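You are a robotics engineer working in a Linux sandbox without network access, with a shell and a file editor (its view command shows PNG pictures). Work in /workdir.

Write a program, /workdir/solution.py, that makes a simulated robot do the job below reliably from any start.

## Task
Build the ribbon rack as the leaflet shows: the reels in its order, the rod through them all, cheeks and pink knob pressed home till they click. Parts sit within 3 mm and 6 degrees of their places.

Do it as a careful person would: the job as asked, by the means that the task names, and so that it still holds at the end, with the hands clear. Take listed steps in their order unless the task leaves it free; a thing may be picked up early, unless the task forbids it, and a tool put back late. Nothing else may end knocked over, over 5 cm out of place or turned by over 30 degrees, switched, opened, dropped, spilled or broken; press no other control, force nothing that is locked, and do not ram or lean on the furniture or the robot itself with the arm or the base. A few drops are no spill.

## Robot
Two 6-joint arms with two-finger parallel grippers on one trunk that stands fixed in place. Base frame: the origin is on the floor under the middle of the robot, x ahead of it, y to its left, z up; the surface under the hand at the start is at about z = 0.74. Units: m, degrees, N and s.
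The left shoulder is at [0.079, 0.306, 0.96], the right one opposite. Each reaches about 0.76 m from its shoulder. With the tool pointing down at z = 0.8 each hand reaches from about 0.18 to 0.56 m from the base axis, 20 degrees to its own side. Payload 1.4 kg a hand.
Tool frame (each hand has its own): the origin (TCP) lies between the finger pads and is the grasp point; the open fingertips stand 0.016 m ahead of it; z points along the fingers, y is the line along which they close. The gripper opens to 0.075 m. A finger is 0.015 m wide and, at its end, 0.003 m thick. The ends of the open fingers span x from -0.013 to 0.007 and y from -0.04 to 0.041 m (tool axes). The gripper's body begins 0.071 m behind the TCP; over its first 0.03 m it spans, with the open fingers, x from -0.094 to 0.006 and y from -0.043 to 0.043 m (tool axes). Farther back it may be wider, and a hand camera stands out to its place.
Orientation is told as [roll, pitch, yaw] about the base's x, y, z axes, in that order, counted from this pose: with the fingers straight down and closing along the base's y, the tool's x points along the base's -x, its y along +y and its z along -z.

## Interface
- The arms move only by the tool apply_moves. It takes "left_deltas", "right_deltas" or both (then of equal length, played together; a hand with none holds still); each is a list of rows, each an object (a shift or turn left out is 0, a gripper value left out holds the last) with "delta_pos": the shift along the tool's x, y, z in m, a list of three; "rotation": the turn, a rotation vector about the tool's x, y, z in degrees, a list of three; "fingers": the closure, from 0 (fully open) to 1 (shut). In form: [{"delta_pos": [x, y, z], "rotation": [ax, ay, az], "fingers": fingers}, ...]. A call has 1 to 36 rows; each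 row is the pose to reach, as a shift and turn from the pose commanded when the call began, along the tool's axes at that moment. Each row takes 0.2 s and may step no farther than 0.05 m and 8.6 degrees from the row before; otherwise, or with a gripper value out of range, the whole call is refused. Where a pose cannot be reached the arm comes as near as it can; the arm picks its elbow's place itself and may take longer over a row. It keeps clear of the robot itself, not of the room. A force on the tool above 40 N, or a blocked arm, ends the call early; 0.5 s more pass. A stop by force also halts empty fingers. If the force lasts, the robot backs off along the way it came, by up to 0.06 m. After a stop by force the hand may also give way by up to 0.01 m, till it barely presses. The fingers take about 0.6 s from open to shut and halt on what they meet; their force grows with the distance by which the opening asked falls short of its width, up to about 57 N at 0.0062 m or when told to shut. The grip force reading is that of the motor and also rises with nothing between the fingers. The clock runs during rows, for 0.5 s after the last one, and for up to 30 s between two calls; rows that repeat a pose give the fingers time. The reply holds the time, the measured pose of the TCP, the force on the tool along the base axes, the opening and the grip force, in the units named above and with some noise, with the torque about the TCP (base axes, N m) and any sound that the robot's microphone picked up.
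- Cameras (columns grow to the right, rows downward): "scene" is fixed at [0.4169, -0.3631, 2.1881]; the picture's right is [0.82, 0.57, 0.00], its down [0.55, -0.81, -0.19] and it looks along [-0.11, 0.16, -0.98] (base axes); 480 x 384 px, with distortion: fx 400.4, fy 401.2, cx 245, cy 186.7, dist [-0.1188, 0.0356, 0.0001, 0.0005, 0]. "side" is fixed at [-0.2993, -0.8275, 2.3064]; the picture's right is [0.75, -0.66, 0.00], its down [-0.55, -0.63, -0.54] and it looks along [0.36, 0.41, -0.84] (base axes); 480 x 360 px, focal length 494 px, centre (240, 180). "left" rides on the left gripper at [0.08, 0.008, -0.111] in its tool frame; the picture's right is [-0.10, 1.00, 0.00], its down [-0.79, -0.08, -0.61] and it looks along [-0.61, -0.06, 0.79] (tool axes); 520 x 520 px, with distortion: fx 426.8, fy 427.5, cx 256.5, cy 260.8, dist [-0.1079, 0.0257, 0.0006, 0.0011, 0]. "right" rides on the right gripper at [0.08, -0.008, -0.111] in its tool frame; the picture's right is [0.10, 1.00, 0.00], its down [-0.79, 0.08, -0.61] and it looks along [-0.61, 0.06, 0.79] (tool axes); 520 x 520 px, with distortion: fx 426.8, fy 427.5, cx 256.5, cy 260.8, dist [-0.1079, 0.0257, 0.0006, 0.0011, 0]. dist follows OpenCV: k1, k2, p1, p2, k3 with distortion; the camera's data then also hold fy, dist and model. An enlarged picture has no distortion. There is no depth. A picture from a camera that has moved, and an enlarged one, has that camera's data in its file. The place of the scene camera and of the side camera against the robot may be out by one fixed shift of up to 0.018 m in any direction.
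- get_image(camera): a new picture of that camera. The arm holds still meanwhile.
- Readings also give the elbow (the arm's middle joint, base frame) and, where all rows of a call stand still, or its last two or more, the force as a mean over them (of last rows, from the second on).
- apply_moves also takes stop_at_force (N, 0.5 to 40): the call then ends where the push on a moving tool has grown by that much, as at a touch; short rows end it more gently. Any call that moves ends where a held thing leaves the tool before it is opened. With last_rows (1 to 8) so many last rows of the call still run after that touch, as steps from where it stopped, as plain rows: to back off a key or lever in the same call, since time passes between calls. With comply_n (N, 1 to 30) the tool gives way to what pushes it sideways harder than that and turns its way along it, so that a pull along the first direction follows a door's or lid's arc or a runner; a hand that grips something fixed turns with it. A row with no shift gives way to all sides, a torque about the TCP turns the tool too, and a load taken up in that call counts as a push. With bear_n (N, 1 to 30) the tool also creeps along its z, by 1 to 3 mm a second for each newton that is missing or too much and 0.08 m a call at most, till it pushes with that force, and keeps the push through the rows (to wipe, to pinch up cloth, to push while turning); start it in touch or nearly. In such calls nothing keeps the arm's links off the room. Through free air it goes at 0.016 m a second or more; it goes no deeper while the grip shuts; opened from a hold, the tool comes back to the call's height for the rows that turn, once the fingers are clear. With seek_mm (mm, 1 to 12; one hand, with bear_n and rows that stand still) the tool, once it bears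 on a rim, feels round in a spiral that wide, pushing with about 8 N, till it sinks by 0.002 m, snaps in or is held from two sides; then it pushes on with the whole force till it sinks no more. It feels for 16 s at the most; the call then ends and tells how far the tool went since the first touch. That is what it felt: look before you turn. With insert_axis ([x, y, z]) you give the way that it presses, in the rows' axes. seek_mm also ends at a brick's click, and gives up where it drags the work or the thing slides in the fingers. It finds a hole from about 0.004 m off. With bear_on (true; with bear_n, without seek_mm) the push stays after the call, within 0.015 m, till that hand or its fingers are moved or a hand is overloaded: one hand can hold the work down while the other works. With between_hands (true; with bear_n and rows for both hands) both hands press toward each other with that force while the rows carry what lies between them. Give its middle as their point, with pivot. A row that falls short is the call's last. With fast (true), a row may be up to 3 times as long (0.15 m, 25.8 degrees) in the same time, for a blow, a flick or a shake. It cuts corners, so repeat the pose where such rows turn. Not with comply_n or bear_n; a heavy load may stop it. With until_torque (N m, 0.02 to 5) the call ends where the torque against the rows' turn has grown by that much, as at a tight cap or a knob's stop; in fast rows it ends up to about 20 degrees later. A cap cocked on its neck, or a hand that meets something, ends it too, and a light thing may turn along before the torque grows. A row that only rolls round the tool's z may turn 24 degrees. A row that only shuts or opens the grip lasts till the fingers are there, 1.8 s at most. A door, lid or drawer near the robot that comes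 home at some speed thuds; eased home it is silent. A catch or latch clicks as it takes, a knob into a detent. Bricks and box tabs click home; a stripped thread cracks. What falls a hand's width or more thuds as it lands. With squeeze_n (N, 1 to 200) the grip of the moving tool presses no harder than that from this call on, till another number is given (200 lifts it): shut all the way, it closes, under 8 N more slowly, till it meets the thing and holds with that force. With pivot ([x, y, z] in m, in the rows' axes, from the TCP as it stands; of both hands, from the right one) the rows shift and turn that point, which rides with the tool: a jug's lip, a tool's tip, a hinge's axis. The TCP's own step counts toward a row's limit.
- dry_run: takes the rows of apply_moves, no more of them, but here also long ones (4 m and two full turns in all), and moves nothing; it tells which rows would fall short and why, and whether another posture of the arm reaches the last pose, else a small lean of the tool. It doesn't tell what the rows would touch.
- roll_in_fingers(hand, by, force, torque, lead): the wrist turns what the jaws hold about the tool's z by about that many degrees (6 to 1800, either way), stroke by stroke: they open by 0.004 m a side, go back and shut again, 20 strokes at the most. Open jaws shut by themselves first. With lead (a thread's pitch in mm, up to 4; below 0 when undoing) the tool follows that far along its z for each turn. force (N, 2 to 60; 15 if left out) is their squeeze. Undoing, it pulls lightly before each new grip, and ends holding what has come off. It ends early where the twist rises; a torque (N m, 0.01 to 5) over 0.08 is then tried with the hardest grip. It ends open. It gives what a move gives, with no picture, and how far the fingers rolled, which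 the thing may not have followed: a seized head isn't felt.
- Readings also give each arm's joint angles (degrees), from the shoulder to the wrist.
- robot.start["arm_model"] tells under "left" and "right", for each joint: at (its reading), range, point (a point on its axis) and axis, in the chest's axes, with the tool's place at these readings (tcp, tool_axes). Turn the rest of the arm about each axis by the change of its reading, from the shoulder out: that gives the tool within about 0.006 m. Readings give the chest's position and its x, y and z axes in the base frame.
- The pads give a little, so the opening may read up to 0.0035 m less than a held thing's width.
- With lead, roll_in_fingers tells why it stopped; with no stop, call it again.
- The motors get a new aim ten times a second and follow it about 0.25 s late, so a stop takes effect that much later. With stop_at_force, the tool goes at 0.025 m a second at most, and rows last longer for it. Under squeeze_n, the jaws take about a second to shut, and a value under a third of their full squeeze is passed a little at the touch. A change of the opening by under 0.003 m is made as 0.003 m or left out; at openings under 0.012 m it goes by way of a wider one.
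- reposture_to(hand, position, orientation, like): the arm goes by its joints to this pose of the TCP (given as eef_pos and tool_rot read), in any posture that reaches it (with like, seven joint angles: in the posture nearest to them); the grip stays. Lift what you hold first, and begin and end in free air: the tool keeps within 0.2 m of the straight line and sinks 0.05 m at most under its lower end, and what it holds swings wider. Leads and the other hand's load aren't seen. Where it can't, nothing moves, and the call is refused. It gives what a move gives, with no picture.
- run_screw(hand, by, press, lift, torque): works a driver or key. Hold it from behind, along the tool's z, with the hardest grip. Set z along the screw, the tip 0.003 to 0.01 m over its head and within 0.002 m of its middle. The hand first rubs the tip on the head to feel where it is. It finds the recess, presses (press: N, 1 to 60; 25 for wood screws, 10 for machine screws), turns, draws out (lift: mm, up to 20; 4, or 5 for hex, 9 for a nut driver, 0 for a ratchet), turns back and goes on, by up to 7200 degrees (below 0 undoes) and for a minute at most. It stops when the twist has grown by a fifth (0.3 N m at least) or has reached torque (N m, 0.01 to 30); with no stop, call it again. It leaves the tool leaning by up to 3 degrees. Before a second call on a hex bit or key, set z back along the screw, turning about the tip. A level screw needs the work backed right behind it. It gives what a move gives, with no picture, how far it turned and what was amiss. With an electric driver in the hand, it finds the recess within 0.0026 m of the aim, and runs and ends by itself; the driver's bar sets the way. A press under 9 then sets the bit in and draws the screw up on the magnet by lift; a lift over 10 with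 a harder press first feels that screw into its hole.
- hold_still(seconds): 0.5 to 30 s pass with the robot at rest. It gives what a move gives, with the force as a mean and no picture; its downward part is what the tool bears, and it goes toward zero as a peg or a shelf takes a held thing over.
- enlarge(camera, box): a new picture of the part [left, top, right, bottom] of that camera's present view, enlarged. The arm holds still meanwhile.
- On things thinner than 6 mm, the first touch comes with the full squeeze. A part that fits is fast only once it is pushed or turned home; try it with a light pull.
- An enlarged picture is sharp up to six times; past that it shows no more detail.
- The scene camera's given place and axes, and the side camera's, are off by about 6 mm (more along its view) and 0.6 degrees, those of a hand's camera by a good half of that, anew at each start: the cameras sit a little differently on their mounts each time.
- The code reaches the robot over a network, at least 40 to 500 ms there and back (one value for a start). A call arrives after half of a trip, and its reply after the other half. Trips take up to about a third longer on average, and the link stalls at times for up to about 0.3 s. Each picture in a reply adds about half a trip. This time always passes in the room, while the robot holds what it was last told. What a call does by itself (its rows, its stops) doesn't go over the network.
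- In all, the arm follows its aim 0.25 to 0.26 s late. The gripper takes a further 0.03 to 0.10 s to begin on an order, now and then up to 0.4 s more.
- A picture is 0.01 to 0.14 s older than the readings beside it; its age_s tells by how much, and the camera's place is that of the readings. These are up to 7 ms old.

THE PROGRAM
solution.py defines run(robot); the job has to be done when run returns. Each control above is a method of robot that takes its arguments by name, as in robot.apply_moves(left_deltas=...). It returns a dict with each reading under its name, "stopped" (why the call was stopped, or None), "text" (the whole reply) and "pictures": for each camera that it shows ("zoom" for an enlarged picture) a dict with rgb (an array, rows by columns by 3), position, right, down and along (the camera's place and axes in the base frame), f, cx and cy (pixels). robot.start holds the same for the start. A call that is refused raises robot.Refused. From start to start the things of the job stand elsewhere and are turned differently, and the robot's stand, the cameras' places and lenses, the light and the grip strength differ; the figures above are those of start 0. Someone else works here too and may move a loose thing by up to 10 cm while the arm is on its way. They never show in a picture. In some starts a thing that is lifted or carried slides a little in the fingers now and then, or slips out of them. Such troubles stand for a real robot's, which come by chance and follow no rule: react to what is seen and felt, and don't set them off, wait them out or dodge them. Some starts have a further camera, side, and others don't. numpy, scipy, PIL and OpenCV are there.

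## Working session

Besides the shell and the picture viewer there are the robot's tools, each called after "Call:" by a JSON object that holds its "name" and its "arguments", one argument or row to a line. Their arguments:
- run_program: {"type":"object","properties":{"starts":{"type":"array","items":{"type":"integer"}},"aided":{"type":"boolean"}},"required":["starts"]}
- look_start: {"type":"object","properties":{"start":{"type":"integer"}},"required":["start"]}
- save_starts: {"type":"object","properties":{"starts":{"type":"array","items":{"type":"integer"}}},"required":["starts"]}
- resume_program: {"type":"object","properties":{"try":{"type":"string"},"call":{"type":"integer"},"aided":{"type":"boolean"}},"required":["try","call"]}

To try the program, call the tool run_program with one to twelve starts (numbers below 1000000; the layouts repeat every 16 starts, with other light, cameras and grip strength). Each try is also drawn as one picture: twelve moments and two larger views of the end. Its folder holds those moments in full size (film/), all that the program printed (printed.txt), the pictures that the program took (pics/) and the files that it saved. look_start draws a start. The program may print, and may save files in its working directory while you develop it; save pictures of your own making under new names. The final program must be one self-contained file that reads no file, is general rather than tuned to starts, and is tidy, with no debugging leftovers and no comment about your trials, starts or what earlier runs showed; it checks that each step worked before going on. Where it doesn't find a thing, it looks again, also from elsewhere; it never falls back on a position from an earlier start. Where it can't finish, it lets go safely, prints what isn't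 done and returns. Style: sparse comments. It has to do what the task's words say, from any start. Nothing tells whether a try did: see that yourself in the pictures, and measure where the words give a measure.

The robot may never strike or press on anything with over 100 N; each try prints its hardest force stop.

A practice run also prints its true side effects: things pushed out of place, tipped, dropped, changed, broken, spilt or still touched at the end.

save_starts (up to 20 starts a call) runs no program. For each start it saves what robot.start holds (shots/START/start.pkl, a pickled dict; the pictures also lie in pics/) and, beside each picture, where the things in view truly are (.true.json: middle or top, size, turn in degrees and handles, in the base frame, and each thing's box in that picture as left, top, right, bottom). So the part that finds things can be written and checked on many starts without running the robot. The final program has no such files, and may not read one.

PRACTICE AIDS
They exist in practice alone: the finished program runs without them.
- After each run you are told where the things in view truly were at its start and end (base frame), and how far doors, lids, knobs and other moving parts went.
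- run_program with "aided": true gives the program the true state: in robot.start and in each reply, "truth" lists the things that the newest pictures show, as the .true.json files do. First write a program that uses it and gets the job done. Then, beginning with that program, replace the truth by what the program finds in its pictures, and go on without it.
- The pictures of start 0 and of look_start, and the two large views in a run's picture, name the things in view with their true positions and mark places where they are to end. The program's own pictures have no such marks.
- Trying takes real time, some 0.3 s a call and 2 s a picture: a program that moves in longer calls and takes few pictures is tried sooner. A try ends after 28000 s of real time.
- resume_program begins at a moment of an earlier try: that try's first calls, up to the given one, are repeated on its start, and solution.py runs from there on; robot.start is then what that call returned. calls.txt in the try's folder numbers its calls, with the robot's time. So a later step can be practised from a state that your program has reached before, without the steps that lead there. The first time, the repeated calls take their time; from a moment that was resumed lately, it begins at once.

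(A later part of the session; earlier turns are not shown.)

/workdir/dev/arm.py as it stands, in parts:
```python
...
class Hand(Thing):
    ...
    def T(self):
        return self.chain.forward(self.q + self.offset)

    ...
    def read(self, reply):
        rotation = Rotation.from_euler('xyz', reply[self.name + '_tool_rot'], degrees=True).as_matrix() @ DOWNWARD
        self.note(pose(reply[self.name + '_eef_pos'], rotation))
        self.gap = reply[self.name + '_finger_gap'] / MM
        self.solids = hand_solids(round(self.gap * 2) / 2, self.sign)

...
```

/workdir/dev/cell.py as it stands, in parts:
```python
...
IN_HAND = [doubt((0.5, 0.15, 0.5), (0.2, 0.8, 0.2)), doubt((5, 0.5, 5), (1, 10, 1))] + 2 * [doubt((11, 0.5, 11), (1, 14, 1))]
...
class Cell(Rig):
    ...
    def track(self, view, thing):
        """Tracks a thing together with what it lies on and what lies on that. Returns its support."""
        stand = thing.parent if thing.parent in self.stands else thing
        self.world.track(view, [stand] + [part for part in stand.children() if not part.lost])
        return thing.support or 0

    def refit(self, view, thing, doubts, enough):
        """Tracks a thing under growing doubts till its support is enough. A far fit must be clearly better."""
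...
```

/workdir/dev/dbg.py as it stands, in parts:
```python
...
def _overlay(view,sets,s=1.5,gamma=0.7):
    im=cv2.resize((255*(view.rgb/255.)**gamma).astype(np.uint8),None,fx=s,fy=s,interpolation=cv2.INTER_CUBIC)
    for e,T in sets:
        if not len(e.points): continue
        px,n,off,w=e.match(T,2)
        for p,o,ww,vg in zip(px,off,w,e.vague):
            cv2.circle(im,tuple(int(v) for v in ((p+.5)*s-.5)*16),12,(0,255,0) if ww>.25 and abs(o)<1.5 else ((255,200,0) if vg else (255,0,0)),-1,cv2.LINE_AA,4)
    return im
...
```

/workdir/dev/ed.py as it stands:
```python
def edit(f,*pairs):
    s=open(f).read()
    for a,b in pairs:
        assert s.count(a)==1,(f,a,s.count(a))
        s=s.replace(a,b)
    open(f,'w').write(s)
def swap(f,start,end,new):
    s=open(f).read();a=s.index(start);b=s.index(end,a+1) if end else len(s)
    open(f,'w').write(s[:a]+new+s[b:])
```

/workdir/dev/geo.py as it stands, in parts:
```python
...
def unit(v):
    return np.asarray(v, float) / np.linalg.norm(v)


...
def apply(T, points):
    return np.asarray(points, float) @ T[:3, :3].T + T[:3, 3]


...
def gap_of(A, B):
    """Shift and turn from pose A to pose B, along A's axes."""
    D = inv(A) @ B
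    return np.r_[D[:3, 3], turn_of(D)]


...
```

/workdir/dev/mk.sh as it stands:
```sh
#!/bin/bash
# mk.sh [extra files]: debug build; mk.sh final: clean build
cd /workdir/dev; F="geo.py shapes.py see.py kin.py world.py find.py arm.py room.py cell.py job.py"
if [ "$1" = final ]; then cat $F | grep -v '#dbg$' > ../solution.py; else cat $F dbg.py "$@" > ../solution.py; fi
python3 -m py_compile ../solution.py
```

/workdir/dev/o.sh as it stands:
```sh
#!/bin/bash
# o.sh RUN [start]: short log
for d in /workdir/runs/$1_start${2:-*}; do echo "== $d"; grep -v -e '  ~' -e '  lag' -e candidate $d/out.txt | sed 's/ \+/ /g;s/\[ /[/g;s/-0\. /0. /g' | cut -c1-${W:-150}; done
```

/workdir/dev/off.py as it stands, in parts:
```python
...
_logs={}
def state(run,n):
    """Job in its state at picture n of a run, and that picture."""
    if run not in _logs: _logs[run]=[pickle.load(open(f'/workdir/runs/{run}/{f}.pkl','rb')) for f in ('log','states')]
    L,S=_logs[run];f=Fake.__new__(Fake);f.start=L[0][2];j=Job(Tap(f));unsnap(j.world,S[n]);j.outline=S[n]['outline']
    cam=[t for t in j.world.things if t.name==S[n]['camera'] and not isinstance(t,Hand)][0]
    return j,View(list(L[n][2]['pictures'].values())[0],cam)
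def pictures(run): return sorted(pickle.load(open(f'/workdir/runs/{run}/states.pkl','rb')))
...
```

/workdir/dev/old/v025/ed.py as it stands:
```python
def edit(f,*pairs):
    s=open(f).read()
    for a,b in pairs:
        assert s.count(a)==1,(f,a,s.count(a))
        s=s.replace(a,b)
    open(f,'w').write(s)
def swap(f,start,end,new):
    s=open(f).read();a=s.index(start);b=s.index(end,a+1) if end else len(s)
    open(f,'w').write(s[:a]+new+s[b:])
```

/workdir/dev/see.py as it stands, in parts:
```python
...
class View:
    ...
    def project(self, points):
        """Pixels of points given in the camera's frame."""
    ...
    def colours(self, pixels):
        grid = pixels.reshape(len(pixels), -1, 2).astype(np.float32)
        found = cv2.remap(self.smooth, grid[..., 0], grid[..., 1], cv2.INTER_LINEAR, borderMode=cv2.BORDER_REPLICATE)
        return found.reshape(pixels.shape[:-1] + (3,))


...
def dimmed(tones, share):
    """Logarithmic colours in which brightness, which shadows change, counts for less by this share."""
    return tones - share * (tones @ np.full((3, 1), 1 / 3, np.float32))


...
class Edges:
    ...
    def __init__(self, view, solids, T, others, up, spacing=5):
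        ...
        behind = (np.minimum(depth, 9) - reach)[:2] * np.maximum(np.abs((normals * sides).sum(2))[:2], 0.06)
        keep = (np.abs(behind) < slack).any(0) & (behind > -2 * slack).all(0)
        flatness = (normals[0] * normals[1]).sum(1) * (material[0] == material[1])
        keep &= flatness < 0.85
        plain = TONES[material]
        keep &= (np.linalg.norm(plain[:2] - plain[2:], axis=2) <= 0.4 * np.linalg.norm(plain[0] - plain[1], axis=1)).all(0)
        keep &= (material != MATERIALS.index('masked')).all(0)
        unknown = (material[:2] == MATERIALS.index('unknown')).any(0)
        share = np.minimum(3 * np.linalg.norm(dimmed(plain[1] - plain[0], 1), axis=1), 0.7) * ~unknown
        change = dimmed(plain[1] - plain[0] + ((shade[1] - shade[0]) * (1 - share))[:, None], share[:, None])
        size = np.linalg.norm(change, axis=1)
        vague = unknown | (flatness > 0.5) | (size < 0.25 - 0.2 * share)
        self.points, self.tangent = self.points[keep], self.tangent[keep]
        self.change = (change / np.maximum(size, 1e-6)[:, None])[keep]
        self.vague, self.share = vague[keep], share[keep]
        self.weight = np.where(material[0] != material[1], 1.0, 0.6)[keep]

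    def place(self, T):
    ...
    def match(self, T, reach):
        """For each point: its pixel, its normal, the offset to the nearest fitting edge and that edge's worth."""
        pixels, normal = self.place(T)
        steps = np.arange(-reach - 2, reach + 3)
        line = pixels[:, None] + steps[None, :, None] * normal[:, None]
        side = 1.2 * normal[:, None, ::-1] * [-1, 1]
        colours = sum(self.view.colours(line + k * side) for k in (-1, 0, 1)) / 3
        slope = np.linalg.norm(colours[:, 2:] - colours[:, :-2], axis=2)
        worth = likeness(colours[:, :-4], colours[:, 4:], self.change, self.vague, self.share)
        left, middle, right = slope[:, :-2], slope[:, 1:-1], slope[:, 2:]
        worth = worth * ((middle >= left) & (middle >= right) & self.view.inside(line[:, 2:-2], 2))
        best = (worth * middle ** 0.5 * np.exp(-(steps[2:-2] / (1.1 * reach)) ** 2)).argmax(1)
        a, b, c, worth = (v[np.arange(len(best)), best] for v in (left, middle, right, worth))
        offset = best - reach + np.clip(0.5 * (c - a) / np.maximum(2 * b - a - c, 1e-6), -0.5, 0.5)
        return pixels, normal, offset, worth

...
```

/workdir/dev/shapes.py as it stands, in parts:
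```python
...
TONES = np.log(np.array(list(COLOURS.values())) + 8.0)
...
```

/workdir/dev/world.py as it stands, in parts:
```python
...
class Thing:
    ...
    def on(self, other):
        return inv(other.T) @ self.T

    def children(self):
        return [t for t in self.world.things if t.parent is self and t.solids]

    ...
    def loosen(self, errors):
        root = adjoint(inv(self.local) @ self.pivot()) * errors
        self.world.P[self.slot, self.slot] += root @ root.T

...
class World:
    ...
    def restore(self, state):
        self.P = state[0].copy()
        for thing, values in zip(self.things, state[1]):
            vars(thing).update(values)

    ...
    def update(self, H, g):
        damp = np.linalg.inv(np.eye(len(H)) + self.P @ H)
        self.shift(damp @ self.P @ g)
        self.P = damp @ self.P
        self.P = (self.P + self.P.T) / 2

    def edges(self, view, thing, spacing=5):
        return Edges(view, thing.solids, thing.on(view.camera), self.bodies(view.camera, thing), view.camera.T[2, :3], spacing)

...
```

```bash
cd /workdir/dev && for s in 19 24 25 27; do echo == $s; W=110 ./o.sh 029 $s | grep -e ' fed [0-9]' -e 'heard' -e inspect -e 'laid' -e 'regrip' -e 'press [12][0-9] [0-9.]* [0-9]'; done; grep -h 'out of reach' ../runs/029_start29/out.txt | cut -c1-250; echo; for s in 18 19 21 22 24 25 26 27 28 29; do echo -n "$s: "; W=110 ./o.sh 029 $s | awk '/ hover/{h++} /route/{if(n)printf "%s:%d ",n,h; n=$3; h=0}' ; echo; done
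```

```text
== 19
[45] ! ['heard: snap']
[76] ! ['heard: snap']
[192] inspect 6.6 7.3 9.8 7.7 7.7 6.8 10.0
[213] fed 180 [-1.4 182.5 1. -0.2 0.2 0.3] base [-0.5 -1.1 0. ]
[215] fed 145 [-1.8 150.7 2. 0.6 0.7 0.7] base [-1.3 -3.2 0. ]
[217] fed 110 [-0.2 111.2 2.8 0.9 0.1 0. ] base [-0.4 1.4 0.3]
[219] fed 75 [-0.2 77.4 2.4 1.3 0.2 0.1] base [0.3 1.1 0.2]
[221] fed 42 [-0.3 44.6 1.1 0.8 0.1 0.2] base [-0.3 -0.7 0.1]
[223] fed 0 [-0.5 22.1 0.7 3.5 -0.3 1. ] base [-0.2 0.6 0. ]
[225] fed 0 [-0.5 21. 0.5 3.4 0. 1. ] base [-0.3 0.2 0. ]
[227] fed 0 [-0.5 17.7 0.5 3.4 0. 1. ] base [0.2 0.1 0. ]
[229] fed 0 [-0.6 16.2 0.3 2.8 0.2 1.1] base [-0.3 0.3 -0.1]
[231] fed 0 [-0.6 15.6 0.3 2.4 0.3 1. ] base [0.5 -0.1 0. ]
[233] fed 0 [0.1 10.9 0.4 2.4 0.1 0.8] base [0. -0.2 0. ]
[235] fed 0 [0.3 6.5 0.5 1.7 -0.1 0.5] base [-0.1 0.1 0. ]
[253] laid knob [7. 0. -1.4 0. 0. 0. ]
[263] regrip rod 1.0 yaw -91 lean 45 slope 0
[280] regrip knob 0.5 yaw 89 lean 36 slope 0
[288] press 11 55.0 45.8 [0.8 0.7 1.1] [0.7 0.5 0.6]
[289] press 14 67.1 57.6 [0.6 0. 1.4] [0.7 1.4 0.5]
[290] press 17 79.2 69.7 [0.5 -0.5 1.7] [0.7 2. 0.8]
[291] ! ['heard: snap']
[291] press 20 91.1 81.0 [0.1 -1.5 1.1] [0.5 3.6 0.5]
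[302] inspect 8.4 7.4 9.4 7.4 7.5 8.3 10.0 7.0 7.6
== 24
[46] ! ['heard: snap']
[77] ! ['heard: snap']
[191] inspect 7.7 7.1 9.8 7.1 10.0 7.7 10.0
[206] fed 180 [-4.6 176.5 1.3 0. 0.3 1.2] base [-0.7 4.4 -0.7]
[208] fed 145 [1.1 147.8 -1.1 0.2 0.5 -0.3] base [-0.7 0.3 0.8]
[210] fed 110 [-1.9 117.3 3.2 1. -0.3 0.6] base [-0.1 -2.7 -0.5]
[212] fed 75 [0.6 77.6 2.6 0.9 -0.3 -0.4] base [0.3 -0.1 0.4]
[214] fed 42 [0.3 42.7 1.4 0.4 -0.3 -0.2] base [0.5 -0.3 0. ]
[216] fed 0 [-0.2 17. 0.6 2.6 -0.3 0.3] base [-0.6 0. 0.1]
[218] fed 0 [-0.2 9.4 0.9 0.3 -0.6 0.2] base [0. 0.3 0. ]
[220] fed 0 [-0.3 3.4 1. 0.2 0.1 0.3] base [-0.5 0.6 0. ]
[238] laid knob [13.2 -1.9 -2.9 0.2 0. 0.4]
[248] regrip rod 1.1 yaw -98 lean 45 slope -0
[274] regrip knob 1.2 yaw 82 lean 41 slope 0
[282] press 11 59.4 40.7 [0.9 -1.7 1.1] [1. 1.1 0.3]
[283] press 14 71.6 52.4 [0.6 -2.7 1.6] [0.7 2. 0.4]
[284] press 17 84.0 64.2 [0.6 -3.7 1.9] [0.7 2.8 0.4]
[285] ! ['heard: snap']
[285] press 20 96.1 75.2 [0.5 -4.7 2. ] [0.7 4.2 1.2]
[296] inspect 6.7 7.4 9.6 8.3 10.0 8.8 9.9 0 7.7
== 25
[39] laid right cheek [-3.1 0.9 0. -0.1 0. -1.5]
[66] ! ['heard: snap']
[98] ! ['heard: snap']
[197] inspect 7.8 7.5 9.3 8.6 8.7 7.7 10.0
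[212] fed 180 [-0.5 180.7 3.6 0.7 -0.5 -0.1] base [0.6 -0.1 0. ]
[214] fed 145 [-1.1 149.2 3.5 0.9 0.3 0.3] base [-0.7 -1.9 -0.1]
[216] fed 110 [0.2 110.1 3.4 1.2 -0.4 -0.3] base [0.3 -0.1 0.2]
[218] fed 75 [-0.1 74.7 2.5 1. -0.4 -0.1] base [0.1 0.1 0. ]
[220] fed 42 [-0.2 43.4 1.1 0.6 -0.3 0. ] base [0.1 0.9 0. ]
[222] fed 0 [-0.3 16.9 0. 1.1 0.4 0.8] base [-0.1 0.5 -0.1]
[224] fed 0 [0. 5.6 0. 0.4 0.4 0.4] base [0. 0.3 -0.1]
[242] laid knob [4.7 0.4 1.6 0.1 0. -0.3]
[252] regrip rod 3.9 yaw -81 lean 42 slope -20
[269] regrip knob 1.5 yaw 99 lean 36 slope 0
[277] press 11 63.3 46.8 [1. 0. 0.2] [-0.6 1.7 0. ]
[278] press 14 77.7 58.8 [1. -0.3 0.7] [-0.8 2.6 0. ]
[279] press 17 91.8 70.6 [0.6 -1.1 0.8] [-1. 3.5 0.1]
[280] ! ['heard: snap']
[280] press 20 106.1 81.4 [0.4 -2. 0.1] [-0.9 5.2 0.6]
[291] inspect 10.0 7.5 7.6 9.0 8.9 9.8 9.9 5.6 8.6
== 27
[46] ! ['heard: snap']
[47] ! ['heard: pop']
[48] ! ['heard: snap']
[78] ! ['heard: snap']
[178] inspect 7.7 7.0 10.0 7.8 6.8 9.8 9.4
[192] fed 180 [-3.5 175.1 1.2 -0.1 0. 0.9] base [-0.5 4.7 -0.6]
[194] fed 145 [-2. 153.3 2.4 0.1 0.5 0.5] base [-0.4 -7.5 -0.2]
[196] fed 110 [1. 108.9 1.8 0.4 -0.1 -0.5] base [0.4 2.4 0.5]
[198] fed 75 [-0.2 74.9 1.9 0.6 0.3 -0.1] base [0. 0.8 0.4]
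[200] fed 42 [-0.6 46.5 0.5 0.2 -0.1 0.4] base [0.4 0.1 0. ]
[202] fed 0 [-0.4 22.5 -0.4 4.1 -0.3 0.6] base [-0.4 0.3 0.1]
[204] fed 0 [-0.1 6.8 0.3 0.4 -0.5 0.2] base [0.2 0.4 0. ]
[222] laid knob [1.9 -2. 0. 0. 0. -0.4]
[232] regrip rod 0.7 yaw -83 lean 40 slope -0
[250] press 11 59.0 58.1 [1.3 -1.1 1.8] [1.8 2.1 1.1]
[251] press 14 71.5 70.9 [1.3 -1.9 2.1] [1.8 3.2 1.3]
[252] ! ['heard: snap']
[252] press 17 83.9 83.2 [1.3 -2.9 2.5] [1.6 4.6 1.9]
[263] inspect 9.1 7.2 10.0 7.4 6.9 9.8 10.0 7.8 10.0
[202]   ! ["left hand out of reach, approached as far as the arm can: row 13 (row 13: the arm would meet the robot's body; short by 0.006 m and 0.0 degrees)"]
[203] SETBACK a pose was out of reach

18: right:1 left:1 red:1 yellow:1 green:2 blue:1 purple:1 rod:0 rod:0 rod:0 rod:0 rod:0 rod:0 knob:0 
19: right:1 left:1 red:1 yellow:1 green:1 blue:1 purple:3 rod:0 knob:0 
21: right:1 left:1 red:1 yellow:1 green:1 blue:1 purple:1 rod:0 rod:0 
22: right:1 left:1 red:1 yellow:1 green:1 blue:1 purple:4 rod:0 rod:0 rod:0 knob:0 
24: right:1 left:1 red:1 yellow:1 green:1 blue:1 purple:1 rod:0 knob:0 
25: right:0 right:1 left:1 red:1 yellow:1 green:1 blue:1 purple:1 rod:0 knob:0 
26: right:1 left:1 red:1 yellow:2 green:3 blue:1 purple:1 rod:0 rod:0 rod:0 rod:0 
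27: right:1 left:1 red:1 yellow:1 green:1 blue:1 purple:1 rod:0 knob:0 
28: right:1 left:1 red:1 yellow:1 green:1 blue:1 purple:1 knob:0 rod:0 
29: right:1 left:1 red:1 yellow:1 green:1 blue:1 purple:1 knob:0 rod:0 rod:0 
```

```bash
cd /workdir/dev && cat > t22.py <<'E'
from off import *
np.set_printoptions(precision=2)
for run,n in [('029_start18',227),('029_start18',224),('029_start21',298),('029_start22',219),('029_start28',pictures('029_start28')[70])]:
    j,v=state(run,n);rod=j.rod
    e=j.world.edges(v,rod);T=rod.on(v.camera)
    if not len(e.points): continue
    # centre line profile
    c=v.project(apply(T,np.c_[np.zeros(30),np.linspace(-0.15,-0.03,30),np.zeros(30)]));d=unit(c[-1]-c[0]);nn=d[::-1]*[-1,1]
    s=np.arange(-30,31,2)
    prof=np.log(v.colours(c[:,None]+s[None,:,None]*nn)+8)
    m=prof.mean(0);print(run,n,'table',np.exp(m[0])-8,'noise',np.diff(prof[:,0],axis=0).std(0))
    print(' L ',np.round(100*(m.mean(1)-m[0].mean())).astype(int));print(' RB',np.round(100*((m[:,0]-m[:,2])-(m[0,0]-m[0,2]))).astype(int));print(' RG',np.round(100*((m[:,0]-m[:,1])-(m[0,0]-m[0,1]))).astype(int))
print(dimmed(TONES[2]-TONES[0],1))
E
OMP_NUM_THREADS=1 PYTHONPATH=.:$PYTHONPATH python3 t22.py
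```

```text
029_start18 227 table [165.84 149.21 123.61] noise [0.01 0.01 0.01]
 L  [  0   0   0  -1  -3  -6 -11 -16 -23 -30 -36 -39 -34 -24 -13  -4   3   7   7   2  -5  -9  -8  -5  -1   2   5   8  11  13  15]
 RB [ 0  0  0  0  1  1  2  3  3  4  5  9 18 25 26 26 24 23 21 20 14  5  1 -1 -1 -1 -1 -2 -2 -2 -2]
 RG [ 0  0  0  0  0  1  1  1  2  2  3  4  8 11 11 10 10 10  9  8  6  2  0  0  0  0 -1 -1 -1 -1 -1]
029_start18 224 table [144.84 124.39  97.07] noise [0.06 0.05 0.06]
 L  [ 0  1  2  3  4  6  8 10 13 17 21 24 26 27 28 29 30 31 30 29 28 27 27 28 30 31 32 33 34 35 36]
 RB [  0   0   0   0   0   0   1   3   5   5   3   2   1   0  -1  -2  -3  -4  -4  -4  -5  -8 -11 -12 -12 -12 -12 -12 -12 -12 -12]
 RG [ 0  0  0  0  0  0  1  2  2  2  1  1  0  0  0 -1 -1 -2 -2 -2 -2 -3 -5 -5 -5 -5 -5 -5 -5 -5 -5]
029_start21 298 table [164.71 143.09 116.33] noise [0.01 0.01 0.01]
 L  [  0  -1  -1  -2  -3  -4  -5  -6  -8 -10 -13 -17 -23 -29 -34 -37 -35 -28 -21 -17 -18 -22 -27 -30 -31 -30 -28 -25 -22 -19 -18]
 RB [ 0  0  0  0  0  0  0  0  0  1  1  1  1  1  3  9 20 25 24 22 21 21 18 14 10  6  3  1  1  1  1]
 RG [ 0  0  0  0  0  0  0  0  0  0  1  1  1  1  2  5 10 12 11 10 10 10  9  7  5  4  2  1  1  1  1]
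029_start22 219 table [187.03 174.47 150.47] noise [0.01 0.01 0.01]
 L  [  0  -2  -4  -7 -11 -17 -24 -31 -40 -46 -48 -42 -33 -24 -17 -13  -9  -7  -9 -17 -26 -28 -25 -21 -18 -15 -12  -9  -6  -4  -2]
 RB [ 0  0  0  1  1  2  2  3  4  4  8 16 23 25 26 25 23 22 21 19 12  5  3  2  2  1  1  1  0  0  0]
 RG [ 0  0  0  0  0  1  1  1  2  2  4  8 10 10 10 10 10  9  9  8  5  2  1  0  0  0  0  0  0  0  0]
029_start28 216 table [134.45 126.01 104.88] noise [0. 0. 0.]
 L  [  0   0   0   0   1   2   4   7   9  11  11  10   6  -1 -11 -12 -17 -39 -39 -34 -28 -25 -26 -33 -43 -51 -51 -38 -28 -24 -21]
 RB [ 0  0  0  0 -1 -1 -2 -2 -3 -3 -4 -4 -4 -4  1 14 18 10  0  2  7 13 20 23 23 25 32 33 33 34 34]
 RG [ 0  0  0  0  0  0 -1  0 -1 -1 -1 -1 -1 -1  1  7  9  5  1  2  3  3  4  5  9 17 23 22 21 22 21]
[ 0.14  0.02 -0.17]
```

```bash
cd /workdir/dev && for s in 19 22; do echo == $s; W=110 ./o.sh 029 $s | awk '/route purple/{f=1} /inspect|route rod/{f=0} f' | grep -v reach; done; echo == 26;  W=110 ./o.sh 029 26 | awk '/route yellow/{f=1} /route blue/{f=0} f' | grep -v reach; python3 - <<'E'
import pickle
L=pickle.load(open('/workdir/runs/029_start29/log.pkl','rb'))
print([l for l in L[202][2]['text'].split('\n') if l.startswith('left')])
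E
```

```text
== 19
[157] route purple reel 0.2 0.2 right yaw 85 lean 16 slope -0 51 True
[163] grasped purple reel 51.0 [1.3 -0.4 -3.1 0.2 0. 0.3]
[169] hover [-1.3 -3.1 -0.8 -0.4 -0.1 -0.2]
[170] led [0.3 -3.1 51.1 -0.8 -0.6 -0.8]
[171] fed [-1.7 -3.8 51.3 -1.1 -0.5 -0.5]
[176] hover [1.2 -0.5 0.2 0. -0.1 -0.2]
[177] led [0.2 -1.5 51.1 -0.4 -0.9 -0.7]
[178] fed [-0.6 -3. 51.6 -0.5 -0.9 -0.6]
[183] hover [-0.8 -2.3 -0.4 -0.7 0. -0.1]
[184] led [1. 2. 31.6 0. 0. 0.2]
[185] led [-1.7 2.2 -1.7 0.4 0.5 0.1]
[186] fed [0.4 -1.4 1. 1.2 0.5 -0.1]
[190] left [0.2 0.6 -0.8 1.4 0. 0. ]
== 22
[156] route purple reel 0.0 0.0 right yaw 86 lean 16 slope -0 51 True
[162] grasped purple reel 50.8 [1.6 -1.1 -1.6 0.3 -0.1 0.2]
[168] hover [-1.5 -5.9 0.3 -0.2 0. -0.6]
[169] led [2.1 -2.2 51.4 0.1 -0.7 -0.8]
[170] fed [-0.6 -2. 51.3 0. -0.6 -0.5]
[175] hover [-0.3 -0.3 0.8 0. -0.2 -0.1]
[176] led [0.9 -2. 51. 0.1 -0.6 -1. ]
[177] fed [-1.6 -2.4 51.1 0. -0.7 -0.6]
[182] hover [-0.2 -1.3 0.6 0.2 -0.1 -0.2]
[183] led [1.4 -2.8 50.9 0.2 -0.7 -1.2]
[184] fed [-1.5 -3.1 51.1 -0.1 -0.7 -0.8]
[189] hover [0.5 -0.5 -1. 0.2 -0.2 -0.2]
[190] led [-0.3 0.2 30.7 0. 0.2 -0.2]
[191] led [-1.1 3.9 -1.6 0.7 0.1 0.3]
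[192] fed [0.2 -0.2 0.3 1.2 -0.3 -0.1]
[196] left [0.3 0.7 -0.2 0.6 0. -0.3]
== 26
[118] route yellow reel 0.0 0.0 right yaw 90 lean 11 slope 0 51 True
[124] grasped yellow reel 51.1 [-0.5 -0.5 -1.1 0.2 0.1 -0.2]
[130] hover [-0.7 0.2 1. 0.2 -0.1 0.2]
[131] led [-2.2 3.7 14.5 0.6 -0.3 0.5]
[132] fed [-0.9 4. 17.5 0.9 -0.1 0.3]
[137] hover [-1.3 0.6 -0.4 -0.1 0.3 0. ]
[138] led [-1.6 -0.3 -2.4 -0.3 -0.2 0.3]
[139] fed [-0.2 0.2 -0.1 0.3 -0.2 0.1]
[143] left [-0.1 -0.2 0.5 0.3 0. 0.1]
[143] route green reel 0.0 0.0 right yaw 91 lean 16 slope -0 51 True
[149] grasped green reel 51.1 [-0.6 -0.4 -2.3 0.2 0.1 0. ]
[155] hover [-2.1 1. 0.5 0. 0.2 -0.1]
[156] led [-1.4 1.8 15.2 0.8 -0.5 0.1]
[157] fed [-0.7 2.7 18.1 0.8 -0.6 -0.1]
[162] hover [-0.8 -1. 0.7 0.1 0.1 -0.1]
[163] led [-0.7 2. 14.9 0.7 -0.4 0. ]
[164] fed [-0.1 2.8 18. 0.9 -0.4 -0.2]
[169] hover [-0.3 -0.3 1.6 0.1 0.1 0. ]
[170] led [-1.2 -0.4 -1.4 -0.3 -0.2 0.2]
[171] fed [0. 0.6 0.4 -0.2 -0.2 0. ]
[175] left [0.1 0.3 0.4 0.4 0. 0.1]
['left_eef_pos: [0.22, 0.3121, 0.8096]', 'left_tool_rot: [2.5, 0.3, 104.0]', 'left_contact_force: [0.3, 1.0, 1.9]', 'left_ft_torque: [-0.08, 0.04, -0.05]', 'left_finger_gap: 0.0224', 'left_finger_force: 57.3', 'left_joint angles: [-20.2, -7.5, 0.0, 154.4, 35.6, 90.0, 83.8]', 'left_elbow: [0.047, 0.295, 1.2221]', "left hand out of reach, approached as far as the arm can: row 13 (row 13: the arm would meet the robot's body; short by 0.006 m and 0.0 degrees)", "left joints allow a turn about the tool's z of: [200.0, 0.0]"]
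```

```bash
cd /workdir/dev && cat > ev.py <<'E'
# ev.py TAG: re-tracks recorded pictures with the current build, saves supports and poses
import os;os.environ['NOOV']='1'
from off import *
import off
off._out=open('/dev/null','w')
res={}
for run in sys.argv[2:]:
    for n in pictures(run)[::int(os.environ.get('STEP',2))]:
        j,v=state(run,n);w=j.world
        if v.camera.parent is None: continue
        s=w.state()
        for t in j.stands+[p for p in j.parts if p.parent not in j.stands]:
            if t.T[0,3]>3: continue
            w.restore(s);w.random=np.random.default_rng(0)
            if t.parent in j.hands: t.loosen(IN_HAND[0])
            j.track(v,t)
            for u in [t]+t.children():
                if u.support is not None: res[run,n,u.name,u.parent.name]=(u.support,u.on(v.camera))
    off._logs.clear()
pickle.dump(res,open(f'/tmp/ev_{sys.argv[1]}.pkl','wb'))
E
cat > evc.py <<'E'
import pickle,sys,collections,glob
exec(open('geo.py').read())
def load(t):
    r={}
    for f in glob.glob(f'/tmp/ev_{t}?.pkl'): r.update(pickle.load(open(f,'rb')))
    return r
A,B=load(sys.argv[1]),load(sys.argv[2]);g=collections.defaultdict(list)
for k in A:
    if k in B: g[k[2].split()[-1] if 'board' not in k[2] else k[2],'hand' if k[3] in('left','right') else k[3]].append((A[k][0],B[k][0],np.linalg.norm(gap_of(A[k][1],B[k][1])[:3])*1000))
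for k,v in sorted(g.items()):
    v=np.array(v);ok=v[:,:2].min(1)>0.45
    print(f'{k[0]:12s}{k[1]:12s} n={len(v):4d} p10 {np.percentile(v[:,0],10):.2f}->{np.percentile(v[:,1],10):.2f} med {np.median(v[:,0]):.2f}->{np.median(v[:,1]):.2f} <.5: {(v[:,0]<.5).sum()}->{(v[:,1]<.5).sum()} shift med {np.median(v[ok,2]) if ok.any() else 0:.2f} p90 {np.percentile(v[ok,2],90) if ok.any() else 0:.2f}')
E
cat > ev.sh <<'E'
#!/bin/bash
cd /workdir/dev; export OMP_NUM_THREADS=1 PYTHONPATH=.:$PYTHONPATH
python3 ev.py ${1}1 029_start18 029_start21 029_start25 & python3 ev.py ${1}2 029_start22 029_start26 029_start29; wait
E
chmod +x ev.sh; ./mk.sh; time ./ev.sh old
```

```text
real	5m8.370s
user	8m50.787s
sys	0m2.837s
```

```bash
cd /workdir/dev && cat > /tmp/p4.py <<'E'
from ed import *
edit('see.py',("""        slope = np.linalg.norm(colours[:, 2:] - colours[:, :-2], axis=2)
""","""        slope = colours[:, 2:] - colours[:, :-2]
        hue = np.einsum('nkc,nc->nk', dimmed(slope / (colours.mean(1, keepdims=True) + 8), self.share[:, None, None]), self.change)
        slope = np.where(self.by_hue[:, None], np.maximum(hue, 0), np.linalg.norm(slope, axis=2))
"""),
("""        self.vague, self.share = vague[keep], share[keep]
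""","""        self.vague, self.share = vague[keep], share[keep]
        self.by_hue = ~self.vague & (np.abs(self.change.sum(1)) < 0.7)
"""))
E
PYTHONPATH=.:$PYTHONPATH python3 /tmp/p4.py && ./mk.sh && time ./ev.sh new && python3 evc.py old new
```

```text
base        table        n= 299 p10 0.69->0.69 med 0.84->0.84 <.5: 4->4 shift med 0.07 p90 0.34
cheek       base         n= 282 p10 0.44->0.42 med 0.72->0.70 <.5: 47->51 shift med 0.12 p90 0.28
cheek       frame board  n=  22 p10 0.70->0.72 med 0.82->0.85 <.5: 0->0 shift med 0.23 p90 0.56
cheek       hand         n=  36 p10 0.62->0.62 med 0.74->0.75 <.5: 0->0 shift med 0.03 p90 0.37
cheek       table        n=   1 p10 0.93->0.96 med 0.93->0.96 <.5: 0->0 shift med 0.36 p90 0.36
frame board table        n= 275 p10 0.51->0.69 med 0.81->0.86 <.5: 24->4 shift med 0.36 p90 1.03
knob        base         n=   6 p10 0.90->0.89 med 0.96->0.96 <.5: 0->0 shift med 0.14 p90 0.27
knob        frame board  n=  99 p10 0.77->0.87 med 0.92->0.96 <.5: 2->3 shift med 0.29 p90 0.91
knob        hand         n=  14 p10 0.82->0.88 med 0.91->0.93 <.5: 0->0 shift med 0.09 p90 0.39
knob        table        n=  12 p10 0.93->0.94 med 0.97->0.97 <.5: 0->0 shift med 0.19 p90 0.28
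reel        base         n= 579 p10 0.63->0.64 med 0.90->0.93 <.5: 40->35 shift med 0.16 p90 0.42
reel        hand         n=  52 p10 0.71->0.73 med 0.78->0.78 <.5: 0->0 shift med 0.13 p90 0.32
reel        reel board   n= 106 p10 0.79->0.79 med 0.88->0.88 <.5: 2->2 shift med 0.21 p90 0.42
reel board  table        n= 188 p10 0.54->0.62 med 0.76->0.82 <.5: 10->7 shift med 0.38 p90 1.22
rod         base         n=  12 p10 0.50->0.58 med 0.85->0.79 <.5: 2->0 shift med 0.16 p90 0.31
rod         frame board  n=  73 p10 0.79->0.83 med 0.95->0.97 <.5: 0->0 shift med 0.40 p90 0.83
rod         hand         n=  50 p10 0.64->0.64 med 0.83->0.83 <.5: 2->2 shift med 0.01 p90 0.48
rod         table        n=  60 p10 0.44->0.51 med 0.56->0.65 <.5: 20->3 shift med 1.04 p90 2.81
real	4m34.622s
user	7m58.616s
sys	0m2.387s
```

```bash
cd /workdir/dev && cat > t23.py <<'E'
from off import *
import off
off._out=open('/dev/null','w')
ims=[]
for run,n in [('029_start18',227),('029_start18',224),('029_start21',298),('029_start21',248),('029_start22',219),('029_start22',217),('029_start22',293),('029_start29',224)]:
    ps=pictures(run);n=min(ps,key=lambda p:abs(p-n))
    j,v=state(run,n);rod=j.rod
    j.refit(v,rod,[np.zeros(6),4*rod.slack],0.65)
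    e=j.world.edges(v,rod,4);T=rod.on(v.camera)
    px,nn,o,w=e.match(T,2)
    print(run,n,rod.support,len(o),'vague',e.vague.mean().round(2),'hue',e.by_hue.mean().round(2),'w>.25',(w>.25)[~e.vague].mean().round(2),'medw',np.median(w[~e.vague]).round(2),'off<1.5',(abs(o)<1.5)[~e.vague].mean().round(2))
    im=_overlay(v,[(e,T)],2);c=np.clip((px.mean(0)*2).astype(int),260,780);ims.append(im[c[1]-260:c[1]+260,c[0]-180:c[0]+180])
cv2.imwrite('/tmp/m.png',np.vstack([np.hstack(ims[:4]),np.hstack(ims[4:])])[...,::-1])
E
sed -i 's/^from off import \*/from off import *\nfrom off import _overlay/' t23.py; NOOV=1 OMP_NUM_THREADS=1 PYTHONPATH=.:$PYTHONPATH python3 t23.py
```

```text
029_start18 227 0.6563667232597623 146 vague 0.19 hue 0.38 w>.25 0.66 medw 0.37 off<1.5 0.88
029_start18 224 0.5004628772449548 162 vague 0.23 hue 0.38 w>.25 0.42 medw 0.12 off<1.5 0.53
029_start21 298 0.7385236871098053 140 vague 0.22 hue 0.43 w>.25 0.72 medw 0.44 off<1.5 0.72
029_start21 248 0.6005040023717759 166 vague 0.2 hue 0.34 w>.25 0.67 medw 0.42 off<1.5 0.68
029_start22 219 0.5999242280734987 148 vague 0.28 hue 0.34 w>.25 0.59 medw 0.35 off<1.5 0.86
029_start22 217 0.7153220099079972 145 vague 0.23 hue 0.34 w>.25 0.71 medw 0.38 off<1.5 0.92
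029_start22 294 0.6479573058520427 139 vague 0.11 hue 0.44 w>.25 0.6 medw 0.53 off<1.5 0.59
029_start29 224 0.6813242784380305 146 vague 0.21 hue 0.34 w>.25 0.79 medw 0.38 off<1.5 0.83
```

View /tmp/m.png

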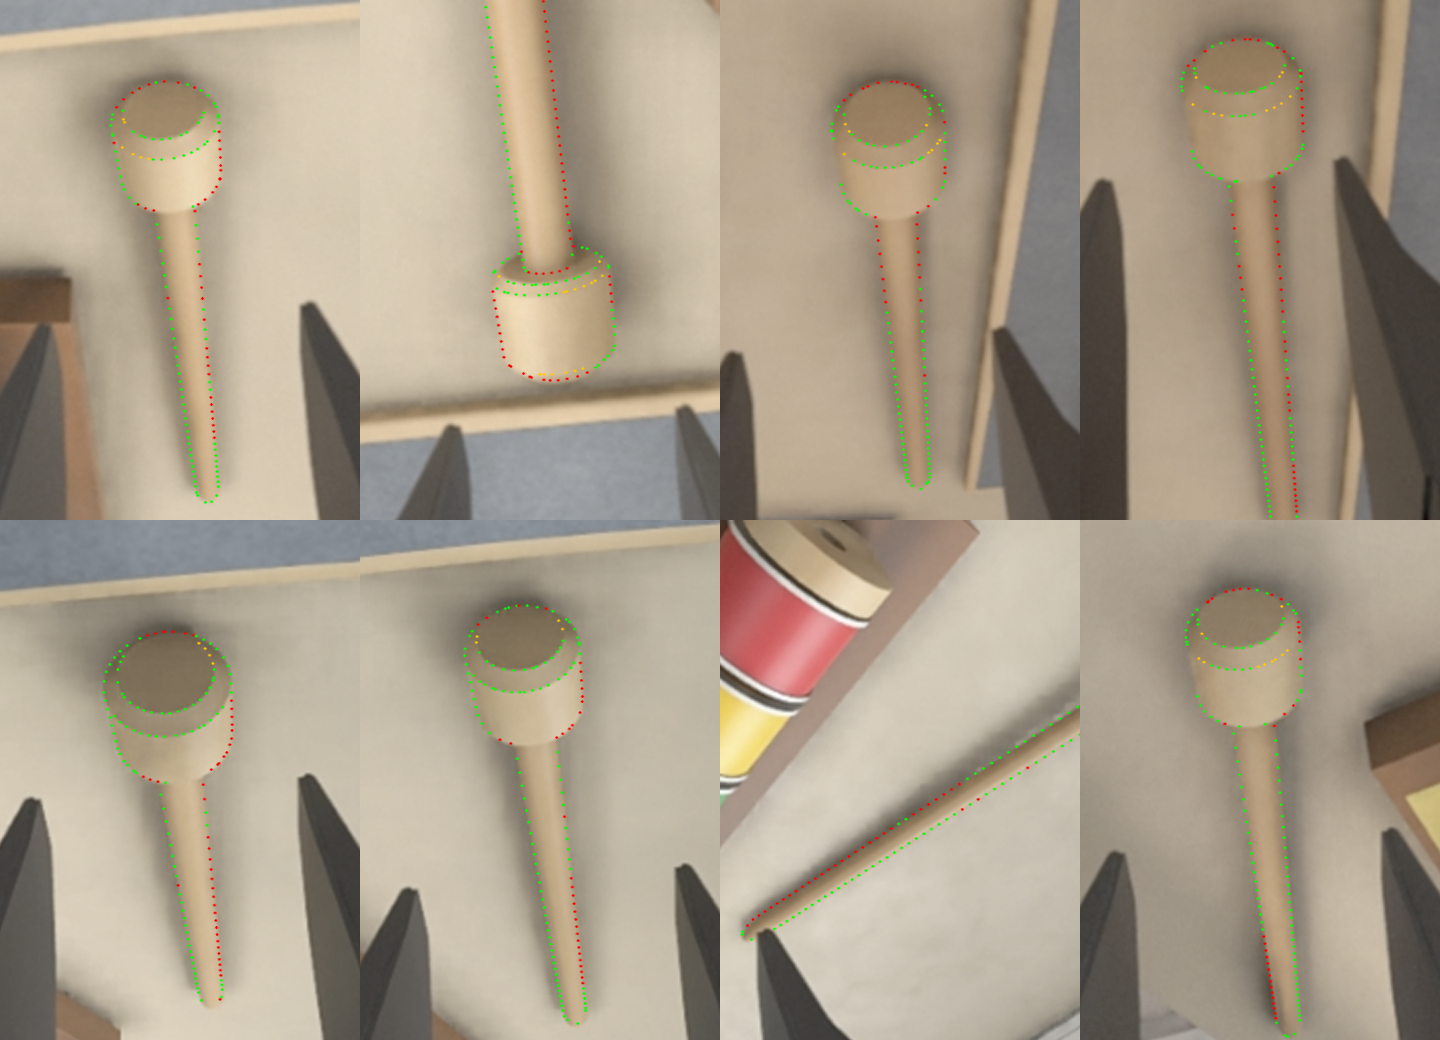

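```bash
cd /workdir/dev && cat > /tmp/p5.py <<'E'
from ed import *
edit('see.py',("""        share = np.minimum(3 * np.linalg.norm(dimmed(plain[1] - plain[0], 1), axis=1), 0.7) * ~unknown
""","""        hue = np.linalg.norm(dimmed(plain[1] - plain[0], 1), axis=1)
        # Between things of like brightness, shading hides the edge and only the hue shows it.
        by_hue = hue > np.maximum(np.abs((plain[1] - plain[0]).mean(1)) / 0.6, 0.17)
        share = np.where(by_hue, 0.92, np.minimum(3 * hue, 0.7)) * ~unknown
"""),
("vague = unknown | (flatness > 0.5) | (size < 0.25 - 0.2 * share)","vague = unknown | (flatness > 0.5) | (size < 0.25 - 0.2 * share)"),
("""        self.by_hue = ~self.vague & (np.abs(self.change.sum(1)) < 0.7)
""","""        self.by_hue = (by_hue & ~vague)[keep]
"""))
E
PYTHONPATH=.:$PYTHONPATH python3 /tmp/p5.py && ./mk.sh && NOOV=1 OMP_NUM_THREADS=1 PYTHONPATH=.:$PYTHONPATH python3 t23.py && ./ev.sh hue && python3 evc.py old hue
```

```text
029_start18 227 0.9102278567757409 146 vague 0.21 hue 0.79 w>.25 0.91 medw 0.42 off<1.5 0.97
029_start18 224 0.7746504782928624 164 vague 0.22 hue 0.73 w>.25 0.69 medw 0.49 off<1.5 0.8
029_start21 298 0.9779839883551675 142 vague 0.23 hue 0.77 w>.25 0.99 medw 0.46 off<1.5 0.95
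029_start21 248 0.971710430871899 165 vague 0.21 hue 0.79 w>.25 0.99 medw 0.49 off<1.5 1.0
029_start22 219 0.9154072981938812 149 vague 0.28 hue 0.72 w>.25 0.91 medw 0.42 off<1.5 0.98
029_start22 217 0.9306309362279512 147 vague 0.2 hue 0.8 w>.25 0.93 medw 0.44 off<1.5 0.97
029_start22 294 0.987417943107221 138 vague 0.11 hue 0.88 w>.25 0.89 medw 0.57 off<1.5 0.89
029_start29 224 0.9028619528619529 148 vague 0.2 hue 0.8 w>.25 0.98 medw 0.48 off<1.5 0.92
base        table        n= 299 p10 0.69->0.68 med 0.84->0.84 <.5: 4->4 shift med 0.04 p90 0.34
cheek       base         n= 283 p10 0.44->0.44 med 0.72->0.72 <.5: 48->50 shift med 0.08 p90 0.26
cheek       frame board  n=  22 p10 0.70->0.72 med 0.82->0.84 <.5: 0->0 shift med 0.18 p90 0.69
cheek       hand         n=  36 p10 0.62->0.61 med 0.74->0.73 <.5: 0->0 shift med 0.10 p90 0.54
cheek       table        n=   1 p10 0.93->1.00 med 0.93->1.00 <.5: 0->0 shift med 0.91 p90 0.91
frame board table        n= 274 p10 0.51->0.64 med 0.81->0.87 <.5: 23->4 shift med 0.36 p90 1.26
knob        base         n=   6 p10 0.90->0.91 med 0.96->0.98 <.5: 0->0 shift med 0.11 p90 0.38
knob        frame board  n=  99 p10 0.77->0.77 med 0.92->0.92 <.5: 2->4 shift med 0.22 p90 0.71
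knob        hand         n=  14 p10 0.82->0.88 med 0.91->0.96 <.5: 0->0 shift med 0.13 p90 0.53
knob        table        n=  12 p10 0.93->0.97 med 0.97->0.99 <.5: 0->0 shift med 0.98 p90 1.38
reel        base         n= 578 p10 0.63->0.63 med 0.90->0.91 <.5: 39->36 shift med 0.15 p90 0.36
reel        hand         n=  52 p10 0.71->0.72 med 0.78->0.77 <.5: 0->0 shift med 0.02 p90 0.25
reel        reel board   n= 106 p10 0.79->0.78 med 0.88->0.87 <.5: 2->2 shift med 0.10 p90 0.43
reel board  table        n= 188 p10 0.54->0.64 med 0.76->0.84 <.5: 10->9 shift med 0.46 p90 1.52
rod         base         n=  12 p10 0.50->0.51 med 0.85->0.81 <.5: 2->1 shift med 0.17 p90 0.28
rod         frame board  n=  73 p10 0.79->0.80 med 0.95->0.95 <.5: 0->0 shift med 0.27 p90 0.72
rod         hand         n=  50 p10 0.64->0.68 med 0.83->0.82 <.5: 2->2 shift med 0.03 p90 0.12
rod         table        n=  60 p10 0.44->0.88 med 0.56->0.95 <.5: 20->0 shift med 1.06 p90 4.09
```

View /tmp/m.png

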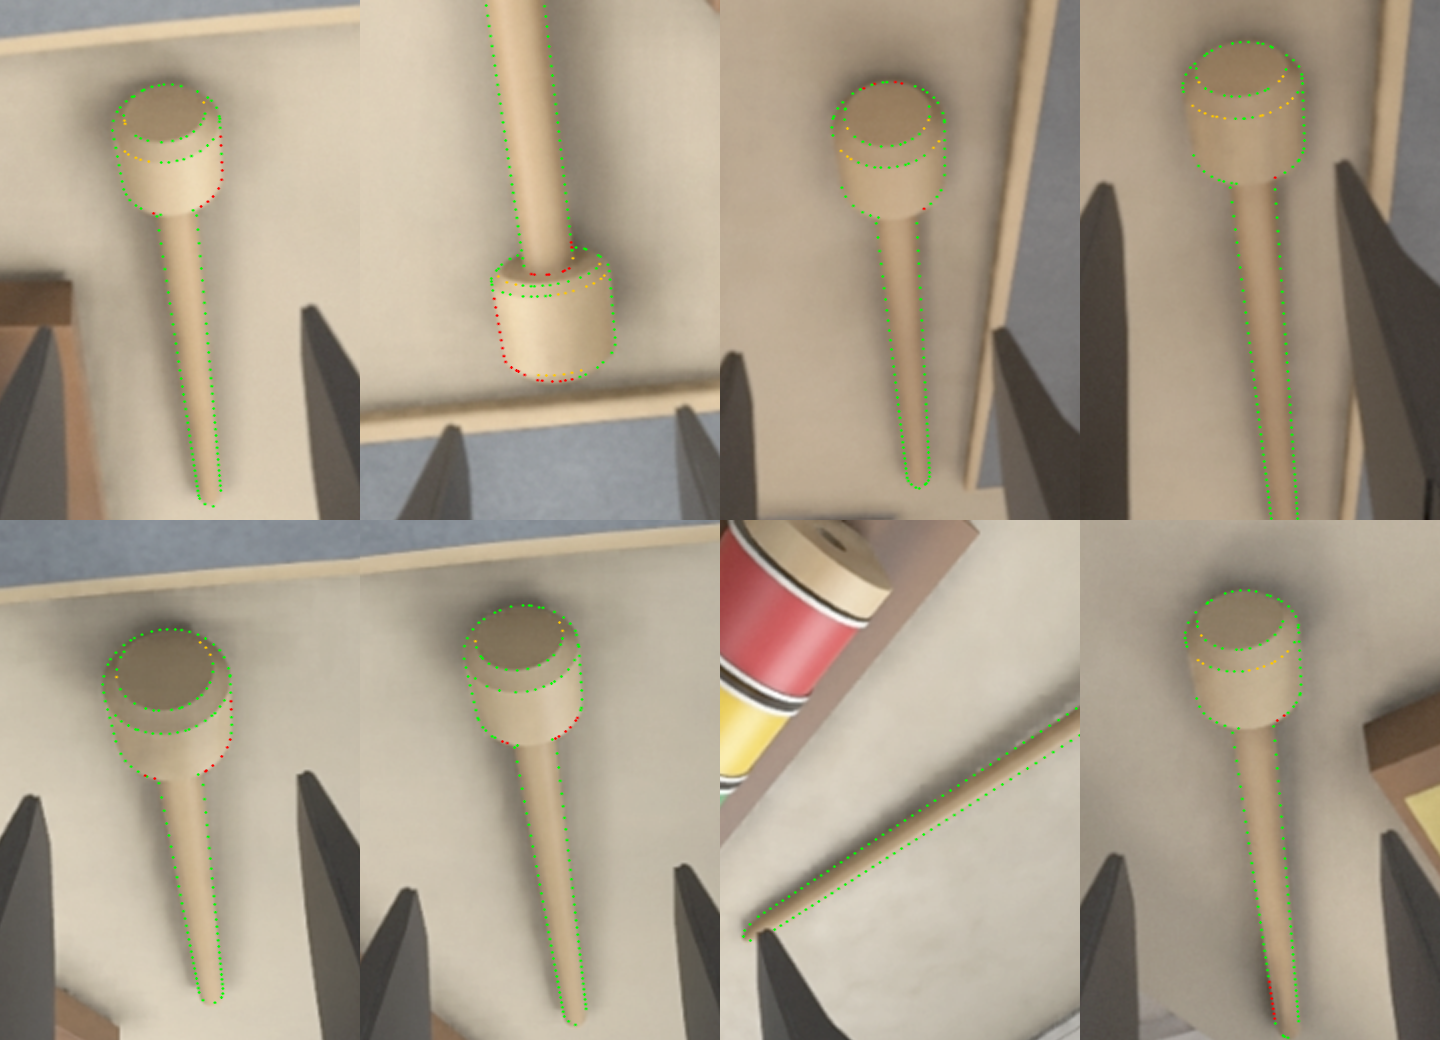

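```bash
cd /workdir/dev && cat > t24.py <<'E'
from off import *
from off import _overlay
import off,glob
off._out=open('/dev/null','w')
R={}
for f in glob.glob('/tmp/ev_hue?.pkl'): R.update(pickle.load(open(f,'rb')))
ims=[]
for kind in ('cheek','reel'):
  ks=[k for k,v in R.items() if k[2].endswith(kind) and k[3]=='base' and v[0]<0.45 and v[1][2,3]<0.3]
  print(kind,len(ks))
  for k in ks[::max(1,len(ks)//6)][:6]:
    j,v=state(*k[:2]);p=[p for p in j.parts if p.name==k[2]][0];j.track(v,p)
    e=j.world.edges(v,p,4);T=p.on(v.camera);px,nn,o,w=e.match(T,2)
    print(k,p.support,len(o),v.camera.name)
    im=_overlay(v,[(e,T)],2);c=np.clip((px.mean(0)*2).astype(int),180,860);ims.append(im[c[1]-180:c[1]+180,c[0]-180:c[0]+180])
while len(ims)<12: ims.append(ims[0]*0)
cv2.imwrite('/tmp/m.png',np.vstack([np.hstack(ims[i:i+4]) for i in (0,4,8)])[...,::-1])
E
NOOV=1 OMP_NUM_THREADS=1 PYTHONPATH=.:$PYTHONPATH python3 t24.py; grep -h -B1 '\]   left \[' ../runs/029_*/out.txt | grep '~' | grep -o '\(cheek\|knob\)=[0-9.]*' | sort | tr '\n' ' '
```

```text
cheek 21
('029_start18', 94, 'left cheek', 'base') 0.2727272727272727 60 left
('029_start25', 136, 'right cheek', 'base') 0.46153846153846156 14 right
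('029_start22', 294, 'left cheek', 'base') 0.41403734707018675 63 left
('029_start22', 328, 'left cheek', 'base') 0.561200923787529 50 left
('029_start22', 380, 'left cheek', 'base') 0.4107042253521126 49 left
('029_start22', 396, 'left cheek', 'base') 0.24315619967793878 51 left
reel 21
('029_start18', 165, 'red reel', 'base') 0.33884297520661155 13 right
('029_start18', 365, 'green reel', 'base') 0.3878667329686723 305 left
('029_start22', 324, 'green reel', 'base') 0.06896551724137931 28 left
('029_start22', 376, 'red reel', 'base') 0.25 36 left
('029_start22', 380, 'yellow reel', 'base') 0.22580645161290322 30 left
('029_start22', 388, 'yellow reel', 'base') 0.20833333333333334 22 left
cheek=0.30 cheek=0.41 cheek=0.43 cheek=0.48 cheek=0.48 cheek=0.49 cheek=0.51 cheek=0.52 cheek=0.52 cheek=0.52 cheek=0.53 cheek=0.55 cheek=0.61 cheek=0.61 cheek=0.62 cheek=0.63 cheek=0.63 cheek=0.63 cheek=0.64 cheek=0.65 cheek=0.65 cheek=0.66 cheek=0.66 cheek=0.66 cheek=0.66 cheek=0.67 cheek=0.67 cheek=0.67 cheek=0.67 cheek=0.68 cheek=0.68 cheek=0.68 cheek=0.68 cheek=0.69 cheek=0.69 cheek=0.70 cheek=0.70 cheek=0.71 cheek=0.72 cheek=0.72 cheek=0.72 cheek=0.72 cheek=0.74 cheek=0.75 cheek=0.77 cheek=0.77 cheek=0.77 cheek=0.78 cheek=0.78 cheek=0.78 cheek=0.79 cheek=0.79 cheek=0.79 cheek=0.80 cheek=0.81 cheek=0.82 cheek=0.83 cheek=0.83 cheek=0.86 cheek=0.87 cheek=0.88 cheek=0.89 cheek=0.89 cheek=0.89 cheek=0.90 cheek=0.90 cheek=0.90 cheek=0.90 cheek=0.91 cheek=0.91 cheek=0.91 cheek=0.92 cheek=0.92 cheek=0.92 cheek=0.92 cheek=0.93 cheek=0.93 cheek=0.94 cheek=0.94 cheek=0.95 cheek=0.95 cheek=0.95 cheek=0.96 cheek=0.96 cheek=0.96 cheek=0.97 cheek=0.98 cheek=1.00 cheek=1.00 cheek=1.00 cheek=1.00 cheek=1.00 cheek=1.00 cheek=1.00 cheek=1.00 cheek=1.00 cheek=1.00 cheek=1.00 cheek=1.00 cheek=1.00 cheek=1.00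 knob=0.87 knob=0.87 knob=0.89 knob=0.92 knob=0.94 knob=0.96 knob=0.96 knob=0.97 knob=0.98 knob=0.99 knob=0.99 
```

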